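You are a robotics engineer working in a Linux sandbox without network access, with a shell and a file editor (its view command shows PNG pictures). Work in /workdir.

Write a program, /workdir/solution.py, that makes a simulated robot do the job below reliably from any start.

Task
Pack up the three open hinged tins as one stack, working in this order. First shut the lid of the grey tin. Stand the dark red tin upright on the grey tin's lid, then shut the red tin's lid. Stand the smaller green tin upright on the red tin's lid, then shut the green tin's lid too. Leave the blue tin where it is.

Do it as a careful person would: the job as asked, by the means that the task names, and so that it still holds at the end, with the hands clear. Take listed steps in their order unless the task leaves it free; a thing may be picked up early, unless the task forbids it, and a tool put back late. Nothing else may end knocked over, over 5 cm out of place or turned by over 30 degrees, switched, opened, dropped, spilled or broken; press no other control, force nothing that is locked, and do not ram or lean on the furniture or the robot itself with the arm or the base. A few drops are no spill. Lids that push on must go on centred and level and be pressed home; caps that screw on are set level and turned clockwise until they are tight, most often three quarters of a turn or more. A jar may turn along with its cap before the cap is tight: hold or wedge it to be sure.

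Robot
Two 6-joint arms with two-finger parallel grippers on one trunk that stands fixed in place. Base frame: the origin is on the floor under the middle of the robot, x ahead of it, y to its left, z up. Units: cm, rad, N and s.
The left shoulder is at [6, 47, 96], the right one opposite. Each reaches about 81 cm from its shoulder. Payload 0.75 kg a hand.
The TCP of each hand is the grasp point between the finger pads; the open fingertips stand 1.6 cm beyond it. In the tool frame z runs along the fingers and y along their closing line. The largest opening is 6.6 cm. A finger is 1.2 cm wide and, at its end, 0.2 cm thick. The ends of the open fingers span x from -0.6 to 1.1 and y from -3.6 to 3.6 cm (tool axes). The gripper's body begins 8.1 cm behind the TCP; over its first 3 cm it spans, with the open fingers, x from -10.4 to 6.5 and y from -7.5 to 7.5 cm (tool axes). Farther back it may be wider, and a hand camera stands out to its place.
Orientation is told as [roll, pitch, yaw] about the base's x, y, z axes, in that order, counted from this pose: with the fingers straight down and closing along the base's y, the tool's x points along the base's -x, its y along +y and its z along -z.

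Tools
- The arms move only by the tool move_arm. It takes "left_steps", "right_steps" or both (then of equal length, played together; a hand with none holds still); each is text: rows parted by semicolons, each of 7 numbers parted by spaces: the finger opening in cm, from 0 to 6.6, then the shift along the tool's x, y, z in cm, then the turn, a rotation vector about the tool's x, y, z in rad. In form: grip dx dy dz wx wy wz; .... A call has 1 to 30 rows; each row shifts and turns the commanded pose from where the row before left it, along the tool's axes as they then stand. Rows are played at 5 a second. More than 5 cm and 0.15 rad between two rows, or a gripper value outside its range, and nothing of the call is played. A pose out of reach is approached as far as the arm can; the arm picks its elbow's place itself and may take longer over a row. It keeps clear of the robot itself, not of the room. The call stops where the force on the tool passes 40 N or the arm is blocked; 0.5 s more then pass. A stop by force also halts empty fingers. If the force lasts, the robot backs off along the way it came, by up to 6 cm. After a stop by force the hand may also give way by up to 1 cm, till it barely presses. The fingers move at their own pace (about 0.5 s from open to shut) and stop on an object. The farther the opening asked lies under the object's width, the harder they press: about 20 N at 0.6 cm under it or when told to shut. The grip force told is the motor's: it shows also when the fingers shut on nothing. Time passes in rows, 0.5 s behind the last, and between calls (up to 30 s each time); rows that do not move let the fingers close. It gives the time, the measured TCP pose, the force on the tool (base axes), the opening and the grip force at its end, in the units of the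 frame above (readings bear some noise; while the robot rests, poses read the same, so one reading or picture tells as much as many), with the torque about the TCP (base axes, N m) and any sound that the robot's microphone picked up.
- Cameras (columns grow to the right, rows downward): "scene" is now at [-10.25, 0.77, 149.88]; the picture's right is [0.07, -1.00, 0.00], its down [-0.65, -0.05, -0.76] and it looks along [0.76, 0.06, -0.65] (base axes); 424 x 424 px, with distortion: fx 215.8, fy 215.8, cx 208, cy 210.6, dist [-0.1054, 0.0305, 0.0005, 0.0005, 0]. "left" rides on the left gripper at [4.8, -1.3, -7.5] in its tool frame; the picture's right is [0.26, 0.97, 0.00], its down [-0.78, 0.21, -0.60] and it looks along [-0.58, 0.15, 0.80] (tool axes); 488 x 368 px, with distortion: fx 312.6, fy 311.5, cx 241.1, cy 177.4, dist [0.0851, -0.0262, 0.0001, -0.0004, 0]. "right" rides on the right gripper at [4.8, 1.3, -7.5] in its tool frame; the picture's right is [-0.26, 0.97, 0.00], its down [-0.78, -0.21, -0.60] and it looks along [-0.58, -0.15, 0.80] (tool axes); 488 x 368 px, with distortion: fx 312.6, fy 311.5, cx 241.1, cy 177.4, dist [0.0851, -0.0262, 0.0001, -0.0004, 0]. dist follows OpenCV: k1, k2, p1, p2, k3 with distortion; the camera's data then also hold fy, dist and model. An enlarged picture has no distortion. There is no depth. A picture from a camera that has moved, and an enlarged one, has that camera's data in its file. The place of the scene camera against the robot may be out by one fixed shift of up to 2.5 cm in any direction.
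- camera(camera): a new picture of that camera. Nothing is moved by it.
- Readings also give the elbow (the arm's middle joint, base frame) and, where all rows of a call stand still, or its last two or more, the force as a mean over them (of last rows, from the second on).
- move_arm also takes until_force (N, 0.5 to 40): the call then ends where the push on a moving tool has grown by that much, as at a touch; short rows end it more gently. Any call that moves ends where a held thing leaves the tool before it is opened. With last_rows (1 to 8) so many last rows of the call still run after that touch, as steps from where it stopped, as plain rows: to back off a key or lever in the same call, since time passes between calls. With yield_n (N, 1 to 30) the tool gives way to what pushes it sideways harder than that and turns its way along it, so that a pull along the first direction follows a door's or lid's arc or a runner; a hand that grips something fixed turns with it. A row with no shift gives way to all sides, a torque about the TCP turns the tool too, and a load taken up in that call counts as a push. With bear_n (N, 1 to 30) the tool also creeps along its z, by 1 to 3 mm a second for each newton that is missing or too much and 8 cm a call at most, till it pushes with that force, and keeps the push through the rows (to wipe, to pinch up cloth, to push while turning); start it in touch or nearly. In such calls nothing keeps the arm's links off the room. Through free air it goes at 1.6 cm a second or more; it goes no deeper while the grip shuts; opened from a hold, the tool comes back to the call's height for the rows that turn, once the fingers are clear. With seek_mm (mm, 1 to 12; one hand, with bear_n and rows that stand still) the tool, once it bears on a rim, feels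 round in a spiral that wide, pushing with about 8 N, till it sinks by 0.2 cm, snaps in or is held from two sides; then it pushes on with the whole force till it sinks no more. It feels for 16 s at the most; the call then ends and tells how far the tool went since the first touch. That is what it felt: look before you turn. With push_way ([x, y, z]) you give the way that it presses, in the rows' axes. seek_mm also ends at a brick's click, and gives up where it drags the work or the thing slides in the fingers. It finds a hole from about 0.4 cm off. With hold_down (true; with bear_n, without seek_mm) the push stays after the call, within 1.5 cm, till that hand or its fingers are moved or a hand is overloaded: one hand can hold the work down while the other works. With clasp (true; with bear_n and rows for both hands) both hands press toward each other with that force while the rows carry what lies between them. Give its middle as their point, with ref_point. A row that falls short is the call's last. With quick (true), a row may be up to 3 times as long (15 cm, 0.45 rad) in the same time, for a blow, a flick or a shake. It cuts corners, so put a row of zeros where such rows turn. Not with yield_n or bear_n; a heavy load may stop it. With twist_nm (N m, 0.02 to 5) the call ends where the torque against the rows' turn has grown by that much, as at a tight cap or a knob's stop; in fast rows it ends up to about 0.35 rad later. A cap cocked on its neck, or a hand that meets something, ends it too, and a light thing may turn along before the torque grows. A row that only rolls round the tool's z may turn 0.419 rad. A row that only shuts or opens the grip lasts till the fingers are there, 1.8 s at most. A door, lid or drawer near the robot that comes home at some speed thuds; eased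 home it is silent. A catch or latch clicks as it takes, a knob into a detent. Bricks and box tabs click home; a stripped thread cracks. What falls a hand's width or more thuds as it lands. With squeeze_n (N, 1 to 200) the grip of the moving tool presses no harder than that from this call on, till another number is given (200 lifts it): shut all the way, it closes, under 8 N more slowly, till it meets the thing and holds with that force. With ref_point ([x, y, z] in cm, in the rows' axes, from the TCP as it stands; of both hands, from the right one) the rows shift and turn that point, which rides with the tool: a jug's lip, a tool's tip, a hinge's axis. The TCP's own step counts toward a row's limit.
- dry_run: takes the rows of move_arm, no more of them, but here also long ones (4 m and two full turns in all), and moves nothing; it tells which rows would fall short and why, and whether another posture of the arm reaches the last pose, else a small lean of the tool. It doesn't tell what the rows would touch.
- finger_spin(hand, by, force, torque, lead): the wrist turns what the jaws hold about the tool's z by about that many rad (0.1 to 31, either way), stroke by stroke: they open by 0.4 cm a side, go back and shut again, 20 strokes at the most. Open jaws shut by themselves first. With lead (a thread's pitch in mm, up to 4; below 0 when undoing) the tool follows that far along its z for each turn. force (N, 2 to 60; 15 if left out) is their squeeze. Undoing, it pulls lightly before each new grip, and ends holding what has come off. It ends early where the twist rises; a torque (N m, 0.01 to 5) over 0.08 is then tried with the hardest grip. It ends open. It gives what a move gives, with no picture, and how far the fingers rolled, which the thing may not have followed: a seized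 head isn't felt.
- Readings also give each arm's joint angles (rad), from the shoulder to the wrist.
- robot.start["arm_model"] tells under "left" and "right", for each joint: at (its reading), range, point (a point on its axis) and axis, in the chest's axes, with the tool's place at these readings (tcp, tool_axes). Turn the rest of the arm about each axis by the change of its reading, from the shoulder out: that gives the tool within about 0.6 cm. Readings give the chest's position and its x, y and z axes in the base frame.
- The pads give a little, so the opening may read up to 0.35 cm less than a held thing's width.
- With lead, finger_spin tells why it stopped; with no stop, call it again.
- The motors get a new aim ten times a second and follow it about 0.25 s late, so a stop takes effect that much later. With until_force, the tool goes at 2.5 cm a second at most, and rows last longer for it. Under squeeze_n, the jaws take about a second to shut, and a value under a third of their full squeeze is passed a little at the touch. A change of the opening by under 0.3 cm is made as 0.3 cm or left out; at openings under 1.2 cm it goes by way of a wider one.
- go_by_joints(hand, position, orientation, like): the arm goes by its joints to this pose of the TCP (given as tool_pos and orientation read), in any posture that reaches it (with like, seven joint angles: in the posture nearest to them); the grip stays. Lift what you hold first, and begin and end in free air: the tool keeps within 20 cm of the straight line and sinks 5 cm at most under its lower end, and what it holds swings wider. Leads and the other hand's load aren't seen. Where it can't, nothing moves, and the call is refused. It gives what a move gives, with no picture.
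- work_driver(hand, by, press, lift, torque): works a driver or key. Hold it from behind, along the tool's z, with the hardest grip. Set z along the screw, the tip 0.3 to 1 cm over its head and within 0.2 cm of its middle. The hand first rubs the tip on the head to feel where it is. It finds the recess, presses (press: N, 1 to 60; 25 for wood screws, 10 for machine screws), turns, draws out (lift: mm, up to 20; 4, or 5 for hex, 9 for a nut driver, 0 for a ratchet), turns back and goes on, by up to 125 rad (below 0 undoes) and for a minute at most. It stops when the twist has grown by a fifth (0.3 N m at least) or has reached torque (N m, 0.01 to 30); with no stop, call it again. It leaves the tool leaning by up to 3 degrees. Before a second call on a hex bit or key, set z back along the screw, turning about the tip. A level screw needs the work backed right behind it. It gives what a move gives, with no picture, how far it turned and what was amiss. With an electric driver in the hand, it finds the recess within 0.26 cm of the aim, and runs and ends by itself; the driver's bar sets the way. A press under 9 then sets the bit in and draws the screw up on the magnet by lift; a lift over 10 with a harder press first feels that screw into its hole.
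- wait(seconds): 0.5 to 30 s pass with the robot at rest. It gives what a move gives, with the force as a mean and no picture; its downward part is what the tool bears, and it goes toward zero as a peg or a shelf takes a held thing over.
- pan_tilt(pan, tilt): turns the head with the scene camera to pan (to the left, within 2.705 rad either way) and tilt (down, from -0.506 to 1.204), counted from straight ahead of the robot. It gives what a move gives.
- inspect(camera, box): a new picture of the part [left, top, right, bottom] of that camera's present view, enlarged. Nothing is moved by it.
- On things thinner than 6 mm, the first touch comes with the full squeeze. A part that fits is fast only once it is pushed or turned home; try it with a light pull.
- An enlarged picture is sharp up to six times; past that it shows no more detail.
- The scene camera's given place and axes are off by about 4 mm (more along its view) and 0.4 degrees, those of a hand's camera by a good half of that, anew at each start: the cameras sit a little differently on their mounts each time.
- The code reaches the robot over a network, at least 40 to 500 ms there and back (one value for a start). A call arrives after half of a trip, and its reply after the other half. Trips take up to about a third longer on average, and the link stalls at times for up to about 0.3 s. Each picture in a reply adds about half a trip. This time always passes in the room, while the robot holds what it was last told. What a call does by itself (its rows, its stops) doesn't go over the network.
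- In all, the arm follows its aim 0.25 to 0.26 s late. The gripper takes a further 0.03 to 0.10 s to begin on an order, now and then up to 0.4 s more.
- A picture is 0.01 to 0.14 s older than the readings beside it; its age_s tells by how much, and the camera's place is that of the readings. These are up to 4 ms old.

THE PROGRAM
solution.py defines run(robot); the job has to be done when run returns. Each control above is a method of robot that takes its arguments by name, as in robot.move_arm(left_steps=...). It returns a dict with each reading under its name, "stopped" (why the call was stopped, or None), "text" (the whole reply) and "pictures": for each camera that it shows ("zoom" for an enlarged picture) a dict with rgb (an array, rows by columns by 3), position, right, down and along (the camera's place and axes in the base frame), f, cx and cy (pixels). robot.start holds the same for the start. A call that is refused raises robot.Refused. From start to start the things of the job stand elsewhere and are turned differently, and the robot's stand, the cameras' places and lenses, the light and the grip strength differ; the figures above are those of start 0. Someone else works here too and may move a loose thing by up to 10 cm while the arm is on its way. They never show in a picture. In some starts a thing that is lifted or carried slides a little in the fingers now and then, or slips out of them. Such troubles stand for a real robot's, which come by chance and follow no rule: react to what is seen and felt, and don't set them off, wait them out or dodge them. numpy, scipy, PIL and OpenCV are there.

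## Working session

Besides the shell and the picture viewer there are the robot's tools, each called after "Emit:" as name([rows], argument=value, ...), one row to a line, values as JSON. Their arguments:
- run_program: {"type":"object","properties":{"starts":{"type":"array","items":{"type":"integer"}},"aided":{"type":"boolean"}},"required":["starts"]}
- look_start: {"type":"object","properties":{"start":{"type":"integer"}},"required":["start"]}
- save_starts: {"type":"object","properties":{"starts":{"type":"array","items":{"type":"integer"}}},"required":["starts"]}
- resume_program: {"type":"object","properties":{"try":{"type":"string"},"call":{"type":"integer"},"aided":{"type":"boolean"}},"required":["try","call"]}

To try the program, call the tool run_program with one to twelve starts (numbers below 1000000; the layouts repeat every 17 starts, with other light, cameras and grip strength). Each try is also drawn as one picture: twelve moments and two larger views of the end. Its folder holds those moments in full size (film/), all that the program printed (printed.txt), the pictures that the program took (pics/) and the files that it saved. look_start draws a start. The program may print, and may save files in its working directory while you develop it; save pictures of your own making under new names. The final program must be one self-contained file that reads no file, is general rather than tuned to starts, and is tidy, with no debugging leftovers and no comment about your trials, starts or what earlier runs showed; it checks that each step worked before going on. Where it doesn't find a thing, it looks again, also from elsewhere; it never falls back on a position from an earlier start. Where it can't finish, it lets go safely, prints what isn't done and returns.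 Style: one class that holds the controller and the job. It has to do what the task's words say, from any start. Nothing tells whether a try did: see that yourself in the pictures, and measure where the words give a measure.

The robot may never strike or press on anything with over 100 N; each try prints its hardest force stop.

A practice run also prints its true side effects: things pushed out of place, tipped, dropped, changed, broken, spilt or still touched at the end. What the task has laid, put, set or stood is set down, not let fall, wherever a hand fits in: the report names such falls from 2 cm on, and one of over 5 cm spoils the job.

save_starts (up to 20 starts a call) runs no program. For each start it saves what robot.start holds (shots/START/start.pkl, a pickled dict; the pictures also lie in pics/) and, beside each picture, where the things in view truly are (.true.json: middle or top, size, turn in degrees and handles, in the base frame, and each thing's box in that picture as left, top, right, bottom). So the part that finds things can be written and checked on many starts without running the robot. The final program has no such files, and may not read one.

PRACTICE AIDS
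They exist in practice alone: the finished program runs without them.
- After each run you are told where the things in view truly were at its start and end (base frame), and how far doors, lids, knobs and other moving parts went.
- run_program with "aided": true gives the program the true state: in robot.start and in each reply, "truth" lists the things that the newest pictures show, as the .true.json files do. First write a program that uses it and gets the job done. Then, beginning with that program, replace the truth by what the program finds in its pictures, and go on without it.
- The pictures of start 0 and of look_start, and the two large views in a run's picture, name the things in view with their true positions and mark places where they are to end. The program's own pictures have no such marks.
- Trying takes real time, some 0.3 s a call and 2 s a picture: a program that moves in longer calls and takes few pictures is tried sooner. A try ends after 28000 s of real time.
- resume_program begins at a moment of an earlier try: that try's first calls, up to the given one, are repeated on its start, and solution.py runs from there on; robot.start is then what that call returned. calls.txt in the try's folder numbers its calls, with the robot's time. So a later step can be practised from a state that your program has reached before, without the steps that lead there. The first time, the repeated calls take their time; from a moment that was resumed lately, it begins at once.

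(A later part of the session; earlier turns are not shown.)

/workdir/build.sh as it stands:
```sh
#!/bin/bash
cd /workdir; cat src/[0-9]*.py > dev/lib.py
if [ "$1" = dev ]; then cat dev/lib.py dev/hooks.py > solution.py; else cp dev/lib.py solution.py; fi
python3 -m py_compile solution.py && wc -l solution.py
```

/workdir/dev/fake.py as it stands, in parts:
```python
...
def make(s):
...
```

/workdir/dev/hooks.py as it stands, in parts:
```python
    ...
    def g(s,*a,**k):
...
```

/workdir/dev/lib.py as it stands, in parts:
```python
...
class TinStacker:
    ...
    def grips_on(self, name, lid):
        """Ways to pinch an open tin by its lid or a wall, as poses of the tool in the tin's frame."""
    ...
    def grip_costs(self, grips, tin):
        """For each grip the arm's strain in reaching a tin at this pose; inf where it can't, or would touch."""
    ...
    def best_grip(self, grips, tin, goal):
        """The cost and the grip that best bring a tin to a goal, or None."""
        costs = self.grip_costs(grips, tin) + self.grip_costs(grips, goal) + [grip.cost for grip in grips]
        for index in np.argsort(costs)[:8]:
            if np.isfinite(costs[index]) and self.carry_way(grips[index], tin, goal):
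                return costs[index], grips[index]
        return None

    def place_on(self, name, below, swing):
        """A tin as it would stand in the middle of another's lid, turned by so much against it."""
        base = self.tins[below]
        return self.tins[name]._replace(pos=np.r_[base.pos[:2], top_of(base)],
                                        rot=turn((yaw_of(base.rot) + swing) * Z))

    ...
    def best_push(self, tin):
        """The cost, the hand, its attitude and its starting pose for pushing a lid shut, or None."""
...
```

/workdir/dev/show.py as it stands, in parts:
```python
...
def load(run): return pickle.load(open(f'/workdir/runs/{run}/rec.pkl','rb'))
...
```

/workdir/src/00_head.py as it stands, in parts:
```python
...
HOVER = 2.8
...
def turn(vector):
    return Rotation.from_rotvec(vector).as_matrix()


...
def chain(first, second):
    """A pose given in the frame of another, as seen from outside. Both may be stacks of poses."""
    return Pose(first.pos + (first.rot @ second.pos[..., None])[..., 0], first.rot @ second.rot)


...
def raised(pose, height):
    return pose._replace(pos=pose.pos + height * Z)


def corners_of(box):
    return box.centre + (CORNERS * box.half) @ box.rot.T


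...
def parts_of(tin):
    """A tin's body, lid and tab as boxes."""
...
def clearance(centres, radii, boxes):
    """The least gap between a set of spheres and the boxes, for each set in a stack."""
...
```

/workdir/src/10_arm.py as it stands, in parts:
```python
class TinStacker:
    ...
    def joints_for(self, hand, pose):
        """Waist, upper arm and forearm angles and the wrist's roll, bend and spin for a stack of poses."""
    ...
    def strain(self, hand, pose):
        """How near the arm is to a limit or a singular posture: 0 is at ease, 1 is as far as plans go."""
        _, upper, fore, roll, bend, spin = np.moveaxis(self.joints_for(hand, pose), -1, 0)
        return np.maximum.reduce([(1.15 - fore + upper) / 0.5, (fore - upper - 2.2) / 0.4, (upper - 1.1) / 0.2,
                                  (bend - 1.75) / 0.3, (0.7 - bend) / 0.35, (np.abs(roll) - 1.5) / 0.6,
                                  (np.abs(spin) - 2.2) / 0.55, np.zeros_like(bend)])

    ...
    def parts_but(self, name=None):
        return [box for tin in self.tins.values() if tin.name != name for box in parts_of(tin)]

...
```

```bash
cd /workdir && cat src/40_plan.py src/50_job.py
```

```text
    # ----- planning -----

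    def grips_on(self, name, lid):
        """Ways to pinch an open tin by its lid or a wall, as poses of the tool in the tin's frame."""
        length, width, height = SIZES[name]
        tin = Tin(name, np.zeros(3), np.eye(3), lid)
        hinge = hinge_of(tin)
        has_tall_contents = name == "red"
        depth, opening, cost = (0.2, 3.0, 3.0) if has_tall_contents else (1.5, 4.4, 0.3)
        sites = [(np.array([0, (WALL - width) / 2, height - depth]), -Z, X, opening, cost)]
        sites += [(np.array([side * (length - WALL) / 2, -0.3, height - depth]), -Z, Y, opening, cost + 0.2)
                  for side in (-1, 1)]
        if lid > LID_OPEN - 0.2:
            sites.append((hinge.pos + hinge.rot @ (0, 2.3 - width, LID_THICK / 2), hinge.rot[:, 1], X, 6.0, 0.0))
        grips = []
        for (point, inward, along, opening, cost), lean, flip in itertools.product(
                sites, np.radians(range(-70, 71, 10)), (1, -1)):
            fingers, closing = inward * np.cos(lean) + along * np.sin(lean), flip * np.cross(inward, along)
            rot = np.column_stack([np.cross(closing, fingers), closing, fingers])
            centres, radii = self.tool_spheres(opening)
            for aside in np.sign(lean) * np.array([0, -1, 1, -2, -3]):
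                hold = Pose(point + aside * along, rot)
                way_in = backed_off(hold, np.array([[0], [2], [4]])).pos[:, None] + centres @ rot.T
                if clearance(way_in, radii, hollow_parts_of(tin)).min() > 0.9:
                    grips += [Grip(hand, hold, opening, cost + 0.1 * abs(aside) + 0.3 * lean ** 2) for hand in HANDS]
                    break
        return grips

    def grip_costs(self, grips, tin):
        """For each grip the arm's strain in reaching a tin at this pose; inf where it can't, or would touch."""
        costs = np.full(len(grips), np.inf)
        for hand in HANDS:
            mine = np.flatnonzero([grip.hand == hand for grip in grips])
            poses = chain(tin, stacked([grips[index].hold for index in mine]))
            strain = np.maximum.reduce([self.strain(hand, pose) for pose in
                                        (poses, backed_off(poses, STANDOFF), raised(poses, HOVER))])
            poses, mine, strain = Pose(*(part[strain < 1] for part in poses)), mine[strain < 1], strain[strain < 1]
            if len(mine):
                gaps = np.minimum.reduce([clearance(*self.arm_spheres(hand, pose, 6.0), self.obstacles(hand, tin.name))
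                                          for pose in (poses, backed_off(poses, STANDOFF))])
                costs[mine] = np.where(gaps > 1.2, strain ** 2 + np.maximum(3 - gaps, 0) / 2, np.inf)
        return costs

    def carry_way(self, grip, tin, goal):
        """Poses of the tool that carry a tin, as low as the things in between allow, to just over its goal."""
        sweep = turn_vector(goal.rot @ tin.rot.T)
        centres, radii = self.tool_spheres(0.7)
        load = Tin(tin.name, np.zeros(3), np.eye(3), tin.lid)
        grid = np.array(list(itertools.product(np.linspace(-1, 1, 7), np.linspace(-1, 1, 5), (-1, 1))))
        centres = np.vstack([grip.hold.pos + centres @ grip.hold.rot.T]
                            + [box.centre + (grid * box.half) @ box.rot.T for box in parts_of(load)[:2]])
        radii = np.r_[radii - 1.2, np.zeros(2 * len(grid))]
        boxes = self.obstacles(grip.hand, tin.name)
        long_way = [-2 * np.pi * np.sign(sweep[2])] if abs(sweep[2]) > 2 else []
        for extra in [0.0] + long_way:
            span = np.linalg.norm((goal.pos - tin.pos)[:2]) + 10 * abs(sweep[2] + extra)
            share = np.linspace(0, 1, int(span / 1.2) + 2)[:, None]
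            rots = turn(share * extra * Z) @ turn(share * sweep) @ tin.rot
            places = (tin.pos + share * (goal.pos - tin.pos)) * (1, 1, 0) + (self.worktop + HOVER) * Z
            places[-1, 2] = goal.pos[2] + HOVER
            for _ in range(60):
                tight = clearance(places[:, None] + centres @ np.swapaxes(rots, 1, 2), radii, boxes) < HOVER - 0.4
                if not tight.any():
                    break
                places[tight, 2] += 0.5
            apart = np.maximum(np.abs(share - share.T) * span - 1.3, 0)
            places[:, 2] = np.max(places[:, 2] - 2 * apart, axis=1)
            way = chain(Pose(places, rots), grip.hold)
            joints = self.joints_for(grip.hand, way)
            if (self.strain(grip.hand, way).max() < (1.35 if self.held else 1.05)
                    and np.abs(np.diff(joints, axis=0)).max() < 1
                    and clearance(*self.arm_spheres(grip.hand, way, 0.7), boxes).min() > 1):
                return [Pose(*pose) for pose in zip(*way)]
        return None

    def best_grip(self, grips, tin, goal):
        """The cost and the grip that best bring a tin to a goal, or None."""
        costs = self.grip_costs(grips, tin) + self.grip_costs(grips, goal) + [grip.cost for grip in grips]
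        for index in np.argsort(costs)[:8]:
            if np.isfinite(costs[index]) and self.carry_way(grips[index], tin, goal):
                return costs[index], grips[index]
        return None

    def place_on(self, name, below, swing):
        """A tin as it would stand in the middle of another's lid, turned by so much against it."""
        base = self.tins[below]
        return self.tins[name]._replace(pos=np.r_[base.pos[:2], top_of(base)],
                                        rot=turn((yaw_of(base.rot) + swing) * Z))

    def stopovers(self, grips, tin, goal):
        """Free places on the worktop where the tin can be set down and gripped anew, the best first."""
        own = np.array([grip.cost for grip in grips])
        first, second = self.grip_costs(grips, tin) + own, self.grip_costs(grips, goal) + own
        useful = np.isfinite(first) | np.isfinite(second)
        if not (np.isfinite(first).any() and np.isfinite(second).any()):
            return []
        grips, first, second = list(itertools.compress(grips, useful)), first[useful], second[useful]
        found = []
        for x, y, swing in itertools.product(range(30, 62, 4), range(-30, 31, 4), np.radians(range(0, 360, 30))):
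            spot = tin._replace(pos=np.array([x, y, self.worktop]), rot=turn(swing * Z) @ goal.rot)
            corners = np.vstack([corners_of(box) for box in parts_of(spot)[:2]])
            inside = min(cv2.pointPolygonTest(self.worktop_points, corner[:2].tolist(), True) for corner in corners[:8])
            if inside < -0.5 or clearance(np.r_[corners, [spot.pos]], 0, self.parts_but(tin.name)) < 5.5:
                continue
            there = self.grip_costs(grips, spot)
            cost = np.min(first + there) + np.min(second + there) + 0.01 * np.linalg.norm(spot.pos - tin.pos)
            if np.isfinite(cost):
                found.append((cost, spot))
        return [spot for _, spot in sorted(found, key=lambda entry: entry[0])]

    @staticmethod
    def push_pose(tin, rot, angle, gap):
        """The pose of the tool whose shut fingertips are so far off the lid's top at that angle."""
        hinge = hinge_of(tin._replace(lid=angle))
        tip = min((rot @ (x, 0, 1.6) for x in (-0.6, 1.1)), key=lambda corner: corner @ hinge.rot[:, 2])
        lever = SIZES[tin.name][1] - np.interp(angle, (0.0, 1.0), (3.8, 1.6))
        return Pose(hinge.pos + hinge.rot @ (0, -lever, LID_THICK + gap) - tip, rot)

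    def best_push(self, tin):
        """The cost, the hand, its attitude and its starting pose for pushing a lid shut, or None."""
        best = None
        angles = np.linspace(tin.lid, 0, 6)
        for hand, heading, lean in itertools.product(HANDS, np.radians(range(-90, 91, 15)), np.radians((25, 40, 55, 70))):
            rot = turn(heading * Z) @ turn(-lean * Y) @ DOWN
            behind = self.push_pose(tin, rot, tin.lid, 3.0)
            start, end = raised(backed_off(behind, 4), 3), raised(backed_off(self.push_pose(tin, rot, 0, 3), 3), 2)
            poses = stacked([self.push_pose(tin, rot, angle, 0) for angle in angles] + [behind, end, start])
            strain = self.strain(hand, poses).max()
            facing = -rot[:, 2] @ hinge_of(tin).rot[:, 2]
            hiding = max(unit(tin.pos - self.head["position"]) @ rot[:, 2] - 0.7, 0)
            cost = strain ** 2 + 0.5 * (1 - facing) + 0.7 * (lean - 0.5) ** 2 + 1.5 * hiding
            if strain > 1 or (best and cost > best[0]):
                continue
            centres, radii = self.arm_spheres(hand, poses, 0.0)
            gaps = [clearance(centres, radii, self.obstacles(hand, tin.name)).min(),
                    clearance(centres[6], radii, parts_of(tin)) + 0.5,
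                    clearance(*self.arm_spheres(hand, start, WIDE_OPEN), self.obstacles(hand)) - 1]
            gaps += [clearance(spheres[12:], radii[12:], parts_of(tin._replace(lid=angle)))
                     for spheres, angle in zip(centres, angles)]
            cost += 0.2 * max(3.5 - min(gaps), 0)
            if min(gaps) > 1.5 and not (best and cost > best[0]):
                best = cost, hand, start, end
        return best

    # ----- the steps -----

    def locate_for(self, hand, poses):
        """Locate a hand, but take back as much of its twist as the poses ahead need to stay in reach."""
        self.locate_hand(hand)
        twist = turn_vector(self.twist[hand])
        for share in (1.0, 0.6, 0.3, 0.0):
            self.twist[hand] = turn(share * twist)
            if self.strain(hand, stacked(poses)).max() < 1.25:
                return

    def shut_lid(self, name):
        """Push a lid round its hinge with the shut fingertips."""
        plan = self.best_push(self.tins[name])
        if plan is None:
            raise RuntimeError(f"no hand reaches the {name} tin's lid")
        _, hand, start, end = plan
        self.travel(hand, start)
        self.locate_for(hand, [start, end])
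        if self.has_moved(name):
            raise RuntimeError(f"the {name} tin has moved")
        tin = self.tins[name]
        self.set_jaws(hand, 0.0)
        self.settle(hand, self.push_pose(tin, start.rot, tin.lid, 3.0), 0.5, 1.5)
        for first, last, pace in ((tin.lid, 0.9, 1.0), (0.9, 0.45, 0.8), (0.45, 0.12, 0.4), (0.12, 0.0, 0.3)):
            if last < tin.lid:
                angles = np.linspace(min(first, tin.lid), last, 6)
                self.follow(hand, [self.push_pose(tin, start.rot, angle, 0.1) for angle in angles[1:]], pace)
        self.tins[name] = tin._replace(lid=0.0)
        self.follow(hand, [raised(self.hand_pose(hand), 2.5), end], 1.5)

    def pick_up(self, name, grip):
        hand, pose = grip.hand, chain(self.tins[name], grip.hold)
        self.travel(hand, backed_off(pose, STANDOFF))
        self.locate_for(hand, [pose, raised(pose, HOVER)])
        self.set_jaws(hand, grip.opening)
        for distance, within in ((STANDOFF, 0.6), (3.5, 0.4)):
            self.settle(hand, backed_off(pose, distance), within, 1.5)
            if self.has_moved(name):
                self.withdraw(hand)
                raise RuntimeError(f"the {name} tin has moved")
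        self.settle(hand, pose)
        self.set_jaws(hand, 0.0)
        if not 0.08 < self.state[hand + "_gripper_width"] < 1.3:
            self.set_jaws(hand, grip.opening)
            self.withdraw(hand)
            raise RuntimeError(f"the fingers missed the {name} tin")
        self.held = name, grip._replace(hold=chain(inverse(self.tins[name]), self.hand_pose(hand)))
        self.settle(hand, raised(self.hand_pose(hand), HOVER), 0.6)

    def carry(self, find_goal):
        """Bring the held tin over its goal, looking at both anew after the climb and at the end."""
        for _ in range(6):
            tin, goal, grip = self.watch_held(), find_goal(), self.held[1]
            if np.linalg.norm((tin.pos - goal.pos)[:2]) < 1.5 and abs(yaw_of(goal.rot.T @ tin.rot)) < 0.15:
                return goal
            way = self.carry_way(grip, tin, goal)
            if way is None:
                raise RuntimeError(f"there is no way to carry the {tin.name} tin")
            now = self.hand_pose(grip.hand)
            heights = np.array([pose.pos[2] for pose in way])
            if heights.max() > now.pos[2] + 2.5:
                way = way[:np.argmax(heights > heights.max() - 0.6) + 1]
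            way = [raised(pose, max(0, min(now.pos[2], heights[-1]) - pose.pos[2])) for pose in way]
            self.follow(grip.hand, way, 1.8)
            self.settle(grip.hand, way[-1], 0.6)
        raise RuntimeError(f"the {self.held[0]} tin does not arrive over its place")

    def set_down(self, goal):
        """Level the held tin over its goal, lower it till it stands and let go."""
        name, hand, aim = self.held[0], self.held[1].hand, raised(goal, 1.6)
        for looks_left in (2, 1, 0):
            tin = self.tins[name]
            sweep = turn_vector(aim.rot @ tin.rot.T)
            for share in (1.0, 0.6, 0.3, 0.0):
                pose = chain(aim._replace(rot=turn(share * sweep) @ tin.rot), self.held[1].hold)
                if self.strain(hand, pose) < 1.35:
                    break
            if not looks_left or (np.linalg.norm(tin.pos - aim.pos) < 0.4 and np.linalg.norm(sweep) < 0.03):
                break
            self.settle(hand, pose, 0.3, 0.8)
            self.watch_held()
        self.touch_down(hand, raised(pose, -1.6))
        tin = self.watch_held()
        self.tins[name] = tin._replace(pos=np.r_[tin.pos[:2], goal.pos[2]], rot=turn(yaw_of(tin.rot) * Z))
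        self.release()

    def touch_down(self, hand, pose):
        """Sink in small steps toward a pose till the hand no longer follows, then take the push back."""
        step, heights = 0.5, [self.hand_pose(hand).pos[2] - pose.pos[2]]
        while len(heights) < 12 and heights[-1] > -1.5:
            self.follow(hand, [raised(pose, heights[-1] - step)], step)
            heights.append(self.hand_pose(hand).pos[2] - pose.pos[2])
            span = 2 if heights[-1] < 1.0 else 5
            if len(heights) > span and heights[-1 - span] - heights[-1] < 0.3:
                return self.follow(hand, [raised(self.hand_pose(hand), 2 * step)], 2 * step)

    def release(self):
        grip, self.held = self.held[1], None
        self.set_jaws(grip.hand, grip.opening)
        self.withdraw(grip.hand)

    def withdraw(self, hand):
        """Lift the open fingers off a tin and draw them back."""
        pose = raised(self.hand_pose(hand), 3.5)
        self.follow(hand, [pose], 1.0)
        self.follow(hand, [backed_off(pose, 4.5)], 1.5)

    def move_tin(self, name, grip, find_goal):
        """Carry a tin to its goal; if that fails with the tin still in the fingers, put it back."""
        origin = self.tins[name]
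        try:
            self.pick_up(name, grip)
            self.set_down(self.carry(find_goal))
        except RuntimeError:
            if self.held and self.state[grip.hand + "_gripper_width"] > 0.08:
                self.set_down(self.carry(lambda: origin))
            raise

    def stack(self, name, below):
        """Stand a tin on another, by way of a stopover where no single grip will do."""
        tin = self.tins[name]
        grips = self.grips_on(name, tin.lid)
        plans, goals = [], []
        for swing, extra in ((0.0, 0.0), (np.pi, 1.0)):
            goal = self.place_on(name, below, swing)
            push = self.best_push(goal)
            carry = push and self.best_grip(grips, tin, goal)
            goals += [goal] if push else []
            plans += [(push[0] + carry[0] + extra, swing, carry[1])] if carry else []
        if plans:
            _, swing, grip = min(plans, key=lambda plan: plan[0])

            def find_goal():
                if self.has_moved(below):
                    self.find_again(below)
                return self.place_on(name, below, swing)

            return self.move_tin(name, grip, find_goal)
        for goal in goals:
            for spot in self.stopovers(grips, tin, goal)[:12]:
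                carry = self.best_grip(grips, tin, spot)
                if carry and self.best_grip(grips, spot, goal):
                    return self.move_tin(name, carry[1], lambda: spot)
        for hand in HANDS:
            self.sight_worktop(hand, (tin.pos + self.tins[below].pos) / 2 - 6 * X)
            self.park(hand)
        raise RuntimeError(f"no hand can bring the {name} tin to the {below} one")

    # ----- the job -----

    def is_on(self, name, below):
        """Whether a tin stands near the middle of another's lid; a shut one is not taken up again."""
        tin = self.tins[name]
        offset = np.linalg.norm((tin.pos - self.tins[below].pos)[:2])
        return self.support_of(tin) == below and (offset < 2 or tin.lid < 1.2)

    def steps_left(self):
        """What is still to do, in order: (words, method, its arguments)."""
        steps = []
        for name, below in (("grey", None), ("red", "grey"), ("green", "red")):
            if below and not self.is_on(name, below):
                steps.append((f"stand the {name} tin on the {below} one", self.stack, (name, below)))
            if self.tins[name].lid > LID_SHUT:
                steps.append((f"shut the {name} tin", self.shut_lid, (name,)))
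        return steps

    def clear_hands(self):
        if self.held:
            self.release()
        for hand in HANDS:
            self.park(hand)

    def run(self):
        undone, setbacks = ["find the tins"], 0
        for _ in range(24):
            try:
                self.clear_hands()
                if self.landmarks is None:
                    self.first_survey()
                else:
                    self.survey()
                steps = self.steps_left()
                undone = [words for words, _, _ in steps]
                if not steps:
                    print("The three tins are stacked and shut.")
                    return
                if setbacks > 8:
                    break
                unsighted = [hand for hand in HANDS if not self.shifts_seen[hand]]
                if unsighted:
                    self.sight_worktop(unsighted[0], (self.tins["grey"].pos + self.tins["green"].pos) / 2 - 10 * X)
                    continue
                _, step, arguments = steps[0]
                step(*arguments)
            except (RuntimeError, self.robot.Refused) as trouble:
                print(f"Setback: {trouble}")
                setbacks += 1
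        print("Not done: " + "; ".join(undone))


def run(robot):
    TinStacker(robot).run()
```

```bash
cd /workdir && cat dev/hooks.py dev/fake.py dev/ed.py dev/sum.py dev/exp_push.py; ls; ls runs 2>/dev/null | tail -20
```

```text
# ================= development logging =================
import pickle, time, traceback
NAMES={'red':'mending tin','grey':'pocket change tin','green':'plant label tin','blue':'flower bulb tin'}
np.set_printoptions(precision=2,suppress=True,linewidth=200)
_LOG=[]; _REC=[]
def _log(s,*a): _LOG.append('%6.1f '%s.state.get('time_s',0)+' '.join(str(x) for x in a))
def _tin(t): return f"{t.name} {t.pos} yaw {np.degrees(yaw_of(t.rot)):.1f} tilt {np.degrees(tilt_of(t.rot)):.1f} lid {np.degrees(t.lid):.1f}"
def _true(s,name):
    d={t['name']:t for t in s.state.get('truth',[])}; m=NAMES[name]; o=''
    if m in d: o+=f" TRUE {d[m]['centre'][:2]} foot {d[m]['centre'][2]-SIZES[name][2]/2:.2f} yaw {d[m]['yaw']} tilt {d[m]['tilt']}"
    if m+' lid' in d: o+=f" lid {d[m+' lid']['now']}"
    return o
def _wrap(name,after=None,before=None):
    f=getattr(TinStacker,name)
    def g(s,*a,**k):
        if before: before(s,*a,**k)
        t0=time.process_time()
        try: r=f(s,*a,**k)
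        except Exception as e:
            _log(s,'!!',name,repr(e)[:200]); raise
        s._dt=time.process_time()-t0
        if after: after(s,r,*a,**k)
        return r
    setattr(TinStacker,name,g)
def _pic(s,r,camera,box=None):
    s._last=r; s._n=getattr(s,'_n',-1)+1
    _REC.append(dict(pic={k:v for k,v in r.items() if k not in('votes','smooth','hidden','rgb')},png=cv2.imencode('.png',r['rgb'])[1],hid=cv2.imencode('.png',np.uint8(r['hidden']))[1],camera=camera,
        tins={n:tuple(t) for n,t in s.tins.items()},worktop=s.worktop,truth=s.state.get('truth'),t=s.state.get('time_s')))
def _seen(tag):
    def f(s,r,name=None,*a,**k):
        name=name or s.held[0]; t=s.tins[name]; _REC[-1]['fit']=tuple(t); _REC[-1]['tag']=tag
        _log(s,f' {tag}#{s._n}',r if isinstance(r,(bool,np.bool_)) else '',_tin(t),'ag %.2f'%s.agreement(s._last,t),_true(s,name),('w %.2f'%s.state[s.held[1].hand+'_gripper_width']) if s.held else '')
    return f
def _fol(s,r,hand,poses,pace):
    p=s.hand_pose(hand); e=p.pos-poses[-1].pos
    _log(s,'   mv',hand[0],poses[-1].pos,'err',e,'%.1f'%np.degrees(np.linalg.norm(turn_vector(p.rot.T@poses[-1].rot))),'F %.0f'%np.linalg.norm(s.state[hand+'_force']),'str %.2f'%s.strain(hand,p))
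def _call(s,r,control,**k):
    s._calls=getattr(s,'_calls',0)+1
    for l in r['text'].split('\n'):
        if 'heard' in l or 'short' in l or 'slip' in l: _log(s,'   ~',l[:200])
    if r.get('stopped'): _log(s,'   STOPPED',r['stopped'],'call',s._calls)
_wrap('call',_call); _wrap('picture',_pic); _wrap('track',_seen('track')); _wrap('search',_seen('search')); _wrap('find_again',_seen('again')); _wrap('has_moved',_seen('moved?')); _wrap('watch_held',_seen('held')); _wrap('follow',_fol)
_wrap('locate_hand',lambda s,r,h:_log(s,f' locate#{s._n}',h,r,s.shift[h],np.degrees(turn_vector(s.twist[h]))))
_wrap('set_jaws',lambda s,r,h,o:_log(s,'   jaws',h[0],o,s.state[h+'_gripper_width'],s.state[h+'_gripper_force']) if o<1 else None)
_wrap('shut_lid',None,lambda s,n:_log(s,'SHUT',n,'call',s._calls)); _wrap('stack',None,lambda s,n,b:_log(s,'STACK',n,b,'call',s._calls))
_wrap('move_tin',None,lambda s,n,g,f:_log(s,'MOVE',n,g.hand,g.hold.pos,'z',g.hold.rot[:,2],'x',g.hold.rot[:,0],g.opening))
_wrap('release',None,lambda s:_log(s,' release',_true(s,s.held[0])))
_wrap('stopovers',lambda s,r,*a:_log(s,' stopovers',len(r),[_tin(t) for t in r[:2]],'%.1fs'%s._dt))
def run(robot):
    s=TinStacker(robot)
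    try: s.run()
    except Exception: _LOG.append(traceback.format_exc()); raise
    finally:
        open('log.txt','w').write('\n'.join(_LOG)+'\n'); pickle.dump(_REC,open('rec.pkl','wb')); pickle.dump(s.worktop_points,open('hull.pkl','wb'))
import pickle,json,time,sys
from lib import *
np.set_printoptions(precision=2,suppress=True,linewidth=200)
NAMES={'red':'mending tin','grey':'pocket change tin','green':'plant label tin'}
class R:
    Refused=KeyError
def make(s):
    r=R(); r.start=pickle.load(open(f'/workdir/shots/{s}/start.pkl','rb')); c=TinStacker(r); c.worktop=91.4; c.head=dict(position=np.array([-10,0,150.]))
    for h,sg in (('left',1),('right',-1)): c.state[h+'_tool_pos']=[28,47*sg,118]
    d={t['name']:t for t in json.load(open(f'/workdir/shots/{s}/pics/000_scene.true.json'))['things']}
    for n,m in NAMES.items():
        L=d[m+' lid']; ax=-unit(np.array(L['axis'])); Rr=np.column_stack([ax,np.cross(Z,ax),Z])
        c.tins[n]=Tin(n,np.array(L['pivot'])-Rr@(0,SIZES[n][1]/2,SIZES[n][2]+.1),Rr,LID_OPEN)
    c.tins['blue']=Tin('blue',c.tins['grey'].pos+(22,0,0),c.tins['grey'].rot,0.)
    for t in c.tins.values(): c.note_worktop(corners_of(parts_of(t)[0]))
    return c
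def simulate(c):
    out=[]
    def mv(name,grip,fg):
        goal=fg(); out.append(f"[{name} {grip.hand[0]} {'lid' if grip.opening==6 else 'wall'} x{grip.hold.pos[0]:.0f} tilt{np.degrees(np.arccos(-grip.hold.rot[2,2])):.0f} cam{'dn' if grip.hold.rot[2,0]<0 else 'up'} s{c.strain(grip.hand,chain(c.tins[name],grip.hold)):.1f}/{c.strain(grip.hand,chain(goal,grip.hold)):.1f} ->({goal.pos[0]:.0f},{goal.pos[1]:.0f},{np.degrees(yaw_of(goal.rot)):.0f})]")
        c.route(grip.hand,backed_off(chain(c.tins[name],grip.hold),STANDOFF))
        c.tins[name]=goal
    def sh(name):
        p=c.best_push(c.tins[name])
        if p is None: raise RuntimeError('no push '+name)
        c.route(p[1],p[2])
        out.append(f"{p[1][0]}{np.degrees(np.arccos(-p[2].rot[2,2])):.0f}h{np.degrees(np.arctan2(p[2].rot[1,2],p[2].rot[0,2])):.0f}/{p[0]:.1f}"); c.tins[name]=c.tins[name]._replace(lid=0.)
    c.move_tin=mv; c.shut_lid=sh; c.track=lambda *a:True
    try:
        for _ in range(9):
            st=c.steps_left()
            if not st: break
            st[0][1](*st[0][2])
    except RuntimeError as e: out.append('FAIL '+str(e))
    return out
if __name__=='__main__':
    for s in range(17):
        t0=time.time(); print(s,*simulate(make(s)),'%.0fs'%(time.time()-t0))
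def sub(p,old,new):
    p='/workdir/src/'+p; s=open(p).read(); assert s.count(old)==1,(p,s.count(old),old); open(p,'w').write(s.replace(old,new))
def between(p,a,b,new):
    p='/workdir/src/'+p; s=open(p).read(); assert s.count(a)==1,(p,a); i=s.index(a); j=s.index(b,i) if b else len(s); open(p,'w').write(s[:i]+new+s[j:])
import sys,glob,re,pickle,numpy as np
for d in sorted(glob.glob(f'/workdir/runs/{sys.argv[1]}_start*')):
    L=open(d+'/log.txt').read().split('\n'); print('==',d.split('/')[-1], 'maxF',max(int(m) for l in L for m in re.findall(r' F (\d+)',l)),'maxstr',max(float(m) for l in L for m in re.findall(r' str ([\d.]+)',l)))
    for i,l in enumerate(L):
        l=re.sub(r' +',' ',l)
        m=re.search(r' ag ([\d.]+)',l)
        if any(k in l for k in('MOVE','!!','STOPPED','short','slip','Trace','Error')) or 'locate' in l and 'False' in l and 'MOVE' in L[i-2] or (m and float(m[1])<0.6 and 'moved?' not in l and 'blue' not in l) or 'moved?' in l and 'True' in l or ('search' in l and i>6) or 'again' in l: print(re.sub(r'\[ ?-?[\d.]+ [^]]*\] z',' z',l)[:150] if 'MOVE' in l else l[:150])
        if ' release' in l: print('     rel',re.sub(r' +',' ',L[i-1]).split('TRUE')[-1][:170])

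def run(robot):
    st=pickle.load(open('/workdir/shots/5/start.pkl','rb'))
    robot.start={**st,**{k:v for k,v in robot.start.items() if k!='pictures'}}
    s=TinStacker(robot); rec=pickle.load(open('/workdir/runs/009_start5/rec.pkl','rb'))[78]
    s.tins={n:Tin(*t) for n,t in rec['tins'].items()}; s.worktop=rec['worktop']; s.turn_head(*AHEAD)
    s.shift['left']=np.array(SHIFT); s.twist['left']=turn(np.radians([1.03,0.07,-2.3]))
    tin=s.tins['green']; _,hand,start,end=s.best_push(tin); s.travel(hand,start); s.set_jaws(hand,0.0)
    def pp(a,gap):
        p=s.push_pose(tin,start.rot,a,gap); return p._replace(pos=p.pos-EXTRA*hinge_of(tin._replace(lid=a)).rot[:,1])
    s.settle(hand,pp(tin.lid,3.0),0.5,1.5); o=[]; prev=tin.lid
    for a in np.radians([51.5,26]):
        s.follow(hand,[pp(b,0.1) for b in np.linspace(prev,a,6)[1:]],PACE); prev=a
        s.close_up(tin.pos+5*Z); d={t['name']:t for t in s.state['truth']}
        o.append(f"{np.degrees(a):.0f}: {d['plant label tin lid']['now']:.0f} {d['plant label tin lid']['pivot'][:2]}")
    print(' | '.join(o)); pickle.dump(_REC,open('rec.pkl','wb'))
SHIFT=[-2.09,-0.85,1.53]; EXTRA=0; PACE=1.0
__pycache__
build.sh
dev
mont.py
pics
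runs
shots
solution.py
src
start0
tools_show.py
005_start28
005_start31
005_start32
005_start33
006_start0
006_start2
007_start0
007_start2
008_start0
008_start1
008_start14
008_start3
009_start3
009_start4
009_start5
009_start6
009_start7
009_start8
010_start5
011_start5
```

```bash
cd /workdir && ls runs/009_start6 runs/009_start6/film | head -40; cat runs/009_start6/printed.txt | head; python3 dev/sum.py 009 | sed -n '/start6/,/start7/p' | head -30; ls shots/6/pics; cat shots/6/pics/000_scene.true.json | head -c 3000
```

```text
runs/009_start6:
calls.txt
film
film.png
hull.pkl
log.txt
pics
printed.txt
rec.pkl
solution.py

runs/009_start6/film:
00_0s.png
01_22s.png
02_35s.png
03_53s.png
04_70s.png
05_87s.png
06_100s.png
07_120s.png
08_146s.png
09_175s.png
10_198s.png
11_230s.png
Setback: no hand can bring the green tin to the red one
Setback: no hand can bring the green tin to the red one
Setback: no hand can bring the green tin to the red one
Setback: no hand can bring the green tin to the red one
Setback: no hand can bring the green tin to the red one
Setback: no hand can bring the green tin to the red one
Setback: no hand can bring the green tin to the red one
Setback: no hand can bring the green tin to the red one
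Setback: no hand can bring the green tin to the red one
Not done: stand the green tin on the red one; shut the green tin
== 009_start6 maxF 26 maxstr 0.87
 42.4 MOVE red left  z [-0.64 -0.23 -0.73] x [-0.77 0.2 0.61] 6.0
     rel  [49.1, 10.2] foot 97.75 yaw 91.0 tilt 0 lid 108.0 w 0.65
 126.1 !! stack RuntimeError('no hand can bring the green tin to the red one')
 139.1 !! stack RuntimeError('no hand can bring the green tin to the red one')
 152.0 !! stack RuntimeError('no hand can bring the green tin to the red one')
 165.1 !! stack RuntimeError('no hand can bring the green tin to the red one')
 177.9 !! stack RuntimeError('no hand can bring the green tin to the red one')
 190.7 !! stack RuntimeError('no hand can bring the green tin to the red one')
 203.5 !! stack RuntimeError('no hand can bring the green tin to the red one')
 216.4 !! stack RuntimeError('no hand can bring the green tin to the red one')
 229.1 !! stack RuntimeError('no hand can bring the green tin to the red one')
== 009_start7 maxF 26 maxstr 0.77
000_left.json
000_left.png
000_left.true.json
000_right.json
000_right.png
000_right.true.json
000_scene.json
000_scene.png
000_scene.true.json
{"time_s": 0.0, "things": [{"name": "pocket change tin lid", "centre": [42.9, 10.0, 101.4], "handles": [[41.3, 10.0, 106.3]], "moves": "turns", "axis": [0.0, -1.0, 0.0], "pivot": [44.7, 10.0, 97.0], "now": 108.0, "shut_open": [0.0, 108.0], "box": [166, 197, 216, 217]}, {"name": "mending tin", "centre": [47.2, 28.0, 94.2], "size": [15.0, 9.0, 5.5], "yaw": 90.0, "tilt": 0, "foot_top_z": [91.4, 96.9], "box": [118, 199, 167, 229]}, {"name": "mending tin lid", "centre": [40.9, 28.0, 101.4], "handles": [[39.3, 28.0, 106.3]], "moves": "turns", "axis": [0.0, -1.0, 0.0], "pivot": [42.7, 28.0, 97.0], "now": 108.0, "shut_open":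 [0.0, 108.0], "box": [106, 198, 160, 219]}, {"name": "plant label tin", "centre": [54.7, -18.3, 94.7], "size": [11.5, 8.0, 6.5], "yaw": 113.0, "tilt": 0, "foot_top_z": [91.4, 97.9], "box": [253, 188, 294, 221]}, {"name": "plant label tin lid", "centre": [49.5, -20.5, 101.9], "handles": [[48.2, -21.0, 106.4]], "moves": "turns", "axis": [0.38, -0.92, 0.0], "pivot": [51.0, -19.8, 98.0], "now": 108.0, "shut_open": [0.0, 108.0], "box": [266, 186, 306, 209]}, {"name": "thread spool", "centre": [48.5, 23.1, 93.6], "size": [2.8, 2.8, 3.6], "yaw": 97.0, "tilt": 0, "foot_top_z": [91.8, 95.4], "box": [157, 206, 162, 215]}]}
```

View /workdir/shots/6/pics/000_scene.png

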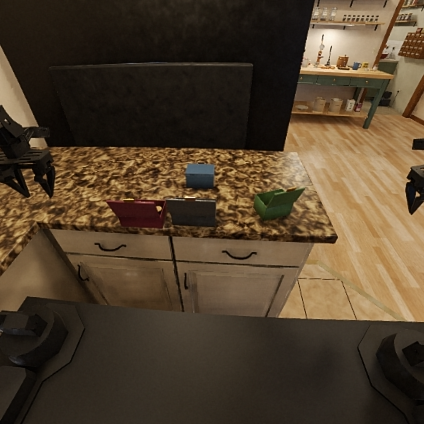

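```bash
cd /workdir && ./build.sh dev && cd dev && cat > t6.py <<'E'
from fake import *
c=make(6); c.worktop_points=pickle.load(open('/workdir/runs/009_start6/hull.pkl','rb')); print(c.worktop_points)
c.tins['grey']=c.tins['grey']._replace(lid=0.)
c.tins['red']=c.place_on('red','grey',0.)._replace(lid=0.)
tin=c.tins['green']; grips=c.grips_on('green',tin.lid); own=np.array([g.cost for g in grips])
first=c.grip_costs(grips,tin)
def show(cs): return [f"{g.hand[0]}{'L' if g.opening==6 else 'w'}({g.hold.pos[0]:.0f},{g.hold.pos[1]:.0f}){np.degrees(np.arccos(-g.hold.rot[2,2])):.0f}:{k:.1f}" for g,k in zip(grips,cs) if np.isfinite(k)]
print('first',show(first))
for sw in range(-180,180,15):
    goal=c.place_on('green','red',np.radians(sw)); p=c.best_push(goal); sec=c.grip_costs(grips,goal)
    print(sw,'push',p and round(p[0],2),'n second',np.isfinite(sec).sum(),'both',show(first+sec), 'best',(lambda b:b and round(b[0],2))(c.best_grip(grips,tin,goal)))
    if sw in(0,-180): print('    ',show(sec))
E
python3 t6.py
```

```text
1171 solution.py
[[ 94.1    0.31]
 [ 87.45  55.15]
 [ 86.89  56.43]
 [ 82.77  58.84]
 [ 78.16  58.11]
 [ 49.94  46.57]
 [ 47.63  45.11]
 [ 45.67  43.72]
 [ 44.9   42.  ]
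 [ 43.91  35.74]
 [ 43.35  25.  ]
 [ 43.51   9.7 ]
 [ 44.18 -25.08]
 [ 44.84 -28.65]
 [ 46.89 -30.66]
 [ 51.83 -33.31]
 [ 63.82 -35.98]
 [ 83.34 -36.79]
 [ 90.24 -32.2 ]
 [ 93.15 -27.94]
 [ 93.83 -15.63]]
first ['rL(0,6)43:0.9', 'rL(0,6)43:0.9', 'rL(0,6)35:0.6', 'rL(0,6)35:0.6', 'rL(0,6)27:0.4', 'rL(0,6)27:0.4', 'rL(0,6)21:0.2', 'rL(0,6)21:0.2', 'rL(0,6)18:0.1', 'rL(0,6)18:0.1', 'rL(0,6)21:0.1', 'rL(0,6)21:0.1', 'rL(0,6)27:0.0', 'rL(0,6)27:0.0', 'rL(0,6)35:0.0', 'rL(0,6)35:0.0', 'rL(0,6)43:0.0', 'rL(0,6)43:0.0', 'rL(0,6)52:0.0', 'rL(0,6)52:0.0', 'rL(0,6)62:0.0', 'rL(0,6)62:0.0', 'rL(0,6)71:0.1', 'rL(0,6)71:0.1']
-180 push None n second 7 both [] best None
     ['lw(0,-4)40:0.4', 'lw(0,-4)40:0.4', 'lw(0,-4)50:0.1', 'lw(1,-4)50:0.1', 'lw(-6,-0)30:0.6', 'lw(-6,1)30:0.8', 'lw(-6,1)40:0.2']
-165 push None n second 9 both [] best None
-150 push 1.51 n second 9 both [] best None
-135 push 1.16 n second 7 both [] best None
-120 push 0.84 n second 6 both [] best None
-105 push 0.69 n second 12 both [] best None
-90 push 0.49 n second 11 both [] best None
-75 push 0.41 n second 10 both [] best None
-60 push 0.4 n second 8 both [] best None
-45 push 0.42 n second 0 both [] best None
-30 push 0.47 n second 2 both [] best None
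-15 push 0.55 n second 8 both [] best None
0 push 0.69 n second 10 both [] best None
     ['lL(0,6)71:0.0', 'lL(0,6)71:0.0', 'lL(0,6)62:0.0', 'lL(0,6)62:0.0', 'lL(0,6)52:0.1', 'lL(0,6)52:0.1', 'lL(0,6)43:0.3', 'lL(0,6)43:0.3', 'lL(0,6)35:0.9', 'lL(0,6)35:0.9']
15 push 0.84 n second 10 both [] best None
30 push 0.99 n second 8 both [] best None
45 push 1.31 n second 4 both [] best None
60 push 1.43 n second 8 both [] best None
75 push None n second 9 both [] best None
90 push None n second 6 both [] best None
105 push None n second 7 both [] best None
120 push None n second 2 both [] best None
135 push None n second 0 both [] best None
150 push None n second 1 both [] best None
165 push None n second 5 both [] best None
```

```bash
cd /workdir/dev && cat > t6b.py <<'E'
from fake import *
c=make(6); c.worktop_points=pickle.load(open('/workdir/runs/009_start6/hull.pkl','rb')); print(c.links)
c.tins['grey']=c.tins['grey']._replace(lid=0.)
c.tins['red']=c.place_on('red','grey',0.)._replace(lid=0.)
tin=c.tins['green']; grips=c.grips_on('green',tin.lid); own=np.array([g.cost for g in grips]); print(len(grips))
first=c.grip_costs(grips,tin)+own
goal=c.place_on('green','red',0); second=c.grip_costs(grips,goal)+own
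u=np.isfinite(first)|np.isfinite(second); G=list(itertools.compress(grips,u)); first=first[u]; second=second[u]
res=[]; t0=time.time()
for x,y,sw in itertools.product(np.arange(47,58,1.5),np.arange(-16,2,1.5),range(0,360,15)):
    spot=tin._replace(pos=np.array([x,y,c.worktop]),rot=turn(np.radians(sw)*Z)@goal.rot)
    corners=np.vstack([corners_of(b) for b in parts_of(spot)[:2]])
    inside=min(cv2.pointPolygonTest(c.worktop_points,k[:2].tolist(),True) for k in corners[:8])
    cl=clearance(np.r_[corners,[spot.pos]],0,c.parts_but('green'))
    if inside<-0.5 or cl<2: continue
    th=c.grip_costs(G,spot); cost=np.min(first+th)+np.min(second+th)
    if np.isfinite(cost): res.append((round(cost,2),x,y,sw,round(inside,1),round(float(cl),1)))
print(time.time()-t0,len(res)); [print(r) for r in sorted(res)[:15]]
for g in grips:
    if g.hand=='right' and g.opening==6:
        p=chain(goal,g.hold); print(np.degrees(np.arccos(-g.hold.rot[2,2])).round(), p.rot[:,2], c.strain('right',p).round(2), c.strain('right',raised(p,HOVER)).round(2), c.joints_for('right',p)) if p.rot[1,2]>.6 else None
E
python3 t6b.py
```

```text
{'left': (array([ 6.01, 46.99, 96.  ]), np.float64(30.58670789738575), np.float64(29.99743155671832), np.float64(19.97065096585487)), 'right': (array([  6.01, -47.01,  96.  ]), np.float64(30.582390357851363), np.float64(30.000736657622255), np.float64(19.970312967001792))}
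128
1.8866753578186035 11
(np.float64(1.35), np.float64(50.0), np.float64(-11.5), 15, 0.8, 7.3)
(np.float64(1.46), np.float64(50.0), np.float64(-8.5), 30, -0.1, 3.9)
(np.float64(1.59), np.float64(51.5), np.float64(-8.5), 30, 1.4, 3.9)
(np.float64(1.61), np.float64(50.0), np.float64(-10.0), 15, 0.8, 5.8)
(np.float64(1.64), np.float64(48.5), np.float64(-11.5), 0, 0.5, 8.0)
(np.float64(1.82), np.float64(51.5), np.float64(-10.0), 15, 2.3, 5.8)
(np.float64(1.95), np.float64(50.0), np.float64(-7.0), 15, 0.9, 2.8)
(np.float64(2.14), np.float64(51.5), np.float64(-8.5), 45, 0.8, 4.0)
(np.float64(2.19), np.float64(48.5), np.float64(-10.0), 0, 0.5, 6.5)
(np.float64(2.76), np.float64(51.5), np.float64(-7.0), 45, 0.8, 2.5)
(np.float64(3.31), np.float64(53.0), np.float64(-7.0), 45, 2.3, 2.5)
43.0 [ 0.24  0.64 -0.73] 2.3 2.3 [0.94 1.01 1.01 0.19 1.4  2.43]
43.0 [ 0.24  0.64 -0.73] 2.3 2.3 [ 0.94  1.01  1.01  0.19  1.4  -0.71]
52.0 [ 0.2   0.77 -0.61] 2.3 2.3 [0.9  1.03 1.03 0.34 1.26 2.37]
52.0 [ 0.2   0.77 -0.61] 2.3 2.3 [ 0.9   1.03  1.03  0.34  1.26 -0.77]
62.0 [ 0.15  0.87 -0.48] 1.75 2.3 [0.86 0.92 1.2  0.56 1.01 2.19]
62.0 [ 0.15  0.87 -0.48] 1.75 2.3 [ 0.86  0.92  1.2   0.56  1.01 -0.95]
71.0 [ 0.11  0.94 -0.33] 1.17 1.55 [0.83 0.82 1.38 0.88 0.81 1.88]
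71.0 [ 0.11  0.94 -0.33] 1.17 1.55 [ 0.83  0.82  1.38  0.88  0.81 -1.26]
```

```bash
cd /workdir && grep -n "grey" runs/009_start7/log.txt | cut -c1-170 | head -30; cat dev/show.py; cat dev/trec.py; cat dev/old.py
```

```text
4:   3.7  search#13  grey [52.99 16.8  92.47] yaw 89.9 tilt 0.0 lid 107.9 ag 0.00  lid 108.0 
11:  21.2  track#20 True grey [53.04 16.82 92.39] yaw 89.6 tilt 0.0 lid 107.8 ag 0.58  lid 108.0 
18:  30.8  track#25 True grey [53.04 16.82 92.39] yaw 89.6 tilt 0.0 lid 107.8 ag 0.58  lid 108.0 
20:  30.8 SHUT grey call 33
23:  36.5  moved?#28 False grey [53.04 16.82 92.39] yaw 89.6 tilt 0.0 lid 107.8 ag 0.00  TRUE [53.0, 17.2] foot 91.45 yaw 90.0 tilt 0 lid 108.0 
36:  59.9  track#31 True grey [53.1  16.81 92.39] yaw 90.0 tilt 0.0 lid 0.4 ag 0.60  lid -0.0 
38:  59.9 STACK red grey call 50
53:  80.9  moved?#37 False grey [53.1  16.81 92.39] yaw 90.0 tilt 0.0 lid 0.4 ag 0.53  TRUE [53.0, 17.2] foot 91.45 yaw 90.0 tilt 0 lid -0.0 w 0.66
56:  83.8  moved?#39 False grey [53.1  16.81 92.39] yaw 90.0 tilt 0.0 lid 0.4 ag 0.57  TRUE [53.0, 17.2] foot 91.45 yaw 90.0 tilt 0 lid -0.0 w 0.66
60:  88.8  moved?#41 False grey [53.1  16.81 92.39] yaw 90.0 tilt 0.0 lid 0.4 ag 0.50  TRUE [53.0, 17.2] foot 91.45 yaw 90.0 tilt 0 lid -0.0 w 0.66
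75: 110.5  track#46 True grey [53.07 16.83 92.39] yaw 89.8 tilt 0.0 lid 0.0 ag 0.52  lid -0.0 
92: 138.1  track#52 True grey [53.07 16.83 92.39] yaw 89.8 tilt 0.0 lid 0.0 ag 0.41  lid -0.0 
126: 187.0  track#63 True grey [53.07 16.83 92.39] yaw 89.8 tilt 0.0 lid 0.0 ag 0.48  lid -0.0 
169: 246.3  track#78 True grey [53.1  16.82 92.39] yaw 89.8 tilt 0.0 lid 0.0 ag 1.00  lid -0.0 
186: 273.3  track#84 True grey [53.09 16.82 92.39] yaw 89.6 tilt 0.0 lid 0.0 ag 0.97  lid -0.0 
"""show.py RUN idx... : draws the logged pictures with fit (green) and hidden mask (blue tint)"""
import sys,pickle; sys.path.insert(0,'/workdir'); sys.path.insert(0,'/workdir/dev')
from lib import *
def load(run): return pickle.load(open(f'/workdir/runs/{run}/rec.pkl','rb'))
def pic(r):
    p=dict(r['pic']); p['rgb']=cv2.imdecode(r['png'],1); p['hidden']=np.float32(cv2.imdecode(r['hid'],0))
    p['smooth']=cv2.GaussianBlur(p['rgb'].astype(np.float32),(0,0),0.7); p['votes']=TinStacker.colour_votes(p['rgb'])[0]; return p
def wire(im,p,tin,col):
    for b in parts_of(tin)[:2]:
        px=project(p,corners_of(b))[0]
        for i in range(8):
            for j in range(i):
                if np.abs(CORNERS[i]-CORNERS[j]).sum()==2: cv2.line(im,tuple(np.int32(px[i]*16).tolist()),tuple(np.int32(px[j]*16).tolist()),col,1,cv2.LINE_AA,4)
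def render(r,label='',hid=True):
    p=pic(r); im=p['rgb'].copy()
    if hid:
        cs=cv2.findContours(np.uint8(p['hidden']),cv2.RETR_LIST,cv2.CHAIN_APPROX_NONE)[0]; cv2.drawContours(im,cs,-1,(60,120,255),1)
    if 'fit' in r: wire(im,p,Tin(*r['fit']),(0,255,0))
    cv2.putText(im,label,(4,18),0,0.6,(255,255,0),2); return im
def sheet(ims,out,cols=3,w=440):
    ims=[cv2.resize(i,(w,int(w*i.shape[0]/i.shape[1])),interpolation=cv2.INTER_AREA) for i in ims]
    h=max(i.shape[0] for i in ims); rows=-(-len(ims)//cols); S=np.zeros((rows*h,min(cols,len(ims))*w,3),np.uint8)
    for k,i in enumerate(ims): S[k//cols*h:k//cols*h+i.shape[0],k%cols*w:k%cols*w+w]=i
    cv2.imwrite('/workdir/pics/'+out,S[...,::-1])
if __name__=='__main__':
    ims=[]
    for a in sys.argv[1:]:
        if 'start' in a: rec=load(a); run=a
        else: r=rec[int(a)]; ims.append(render(r,f"{run[4:]} #{a} {r.get('tag','')}"))
    sheet(ims,'s.png')
from old import *
import lib
from multiprocessing import Pool
def one(k):
    run,L=OLD[k]; rng=np.random.default_rng(k)
    T=truth([r['truth'] for r in L]); o=[]
    for i,n in ((1,'red'),(2,'grey'),(3,'green')):
        p=prep(L[i]); 
        s=0.72; p['rgb']=cv2.copyMakeBorder(cv2.resize(p['rgb'],None,fx=s,fy=s,interpolation=cv2.INTER_AREA),60,60,60,60,cv2.BORDER_REFLECT); p['f']*=s; p['cx']=(p['cx']+.5)*s-.5+60; p['cy']=(p['cy']+.5)*s-.5+60
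        p=prep(dict(pictures=dict(z=p)))
        c=blank(); g=T[n]; ref=c.fit(p,g,c.standing_spread(3,.05,.02),c.slide_match(p,g,4)[1]); e=[]
        for j in range(4):
            lib.USUAL_WORKTOP=ref.pos[2]+(-4,-2,1,3)[j]
            t=c.recognise(p,n,g.pos+5*Z+np.r_[rng.uniform(-6,6,2),0],[LID_OPEN]); e.append(f"{np.linalg.norm(t.pos-ref.pos):.1f}/{abs(np.degrees(yaw_of(g.rot.T@t.rot))):.0f}")
        o.append(n+' '+' '.join(e)+f" ag {c.agreement(p,t):.2f} |")
    return ' '.join([run[4:],*o])
cv2.setNumThreads(1)
print(*Pool(4).map(one,range(12)),sep='\n')
from show import *
import glob
np.set_printoptions(precision=2,suppress=True,linewidth=200)
NAMES={'red':'mending tin','grey':'pocket change tin','green':'plant label tin','blue':'flower bulb tin'}
def truth(lists):
    T={}
    for l in lists:
        d={t['name']:t for t in l or []}
        for n,m in NAMES.items():
            if m+' lid' in d:
                L=d[m+' lid']; ax=-unit(np.array(L['axis'])); R=np.column_stack([ax,np.cross(Z,ax),Z])
                p=np.array(L['pivot'])-R@(0,SIZES[n][1]/2,SIZES[n][2]+.1)
                T[n]=Tin(n,p,R,np.radians(L['now']))
    return T
def prep(rec):
    p=dict(list(rec['pictures'].values())[0]); p['votes']=TinStacker.colour_votes(p['rgb'])[0]
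    for key in ("position", "right", "down", "along"): p[key]=np.array(p[key],float)
    p['smooth']=cv2.GaussianBlur(p['rgb'].astype(np.float32),(0,0),0.7); p['hidden']=np.zeros(p['rgb'].shape[:2],np.float32); return p
def blank():
    c=TinStacker.__new__(TinStacker); c.tins={}; c.worktop=None; return c
OLD=[(f.split('/')[-2],pickle.load(open(f,'rb'))) for f in sorted(glob.glob('/workdir/runs/005_start*/log.pkl'))]
```

```bash
cd /workdir/dev && python3 show.py 009_start7 13 20 31 46 52 78
```

```text
(no output)
```

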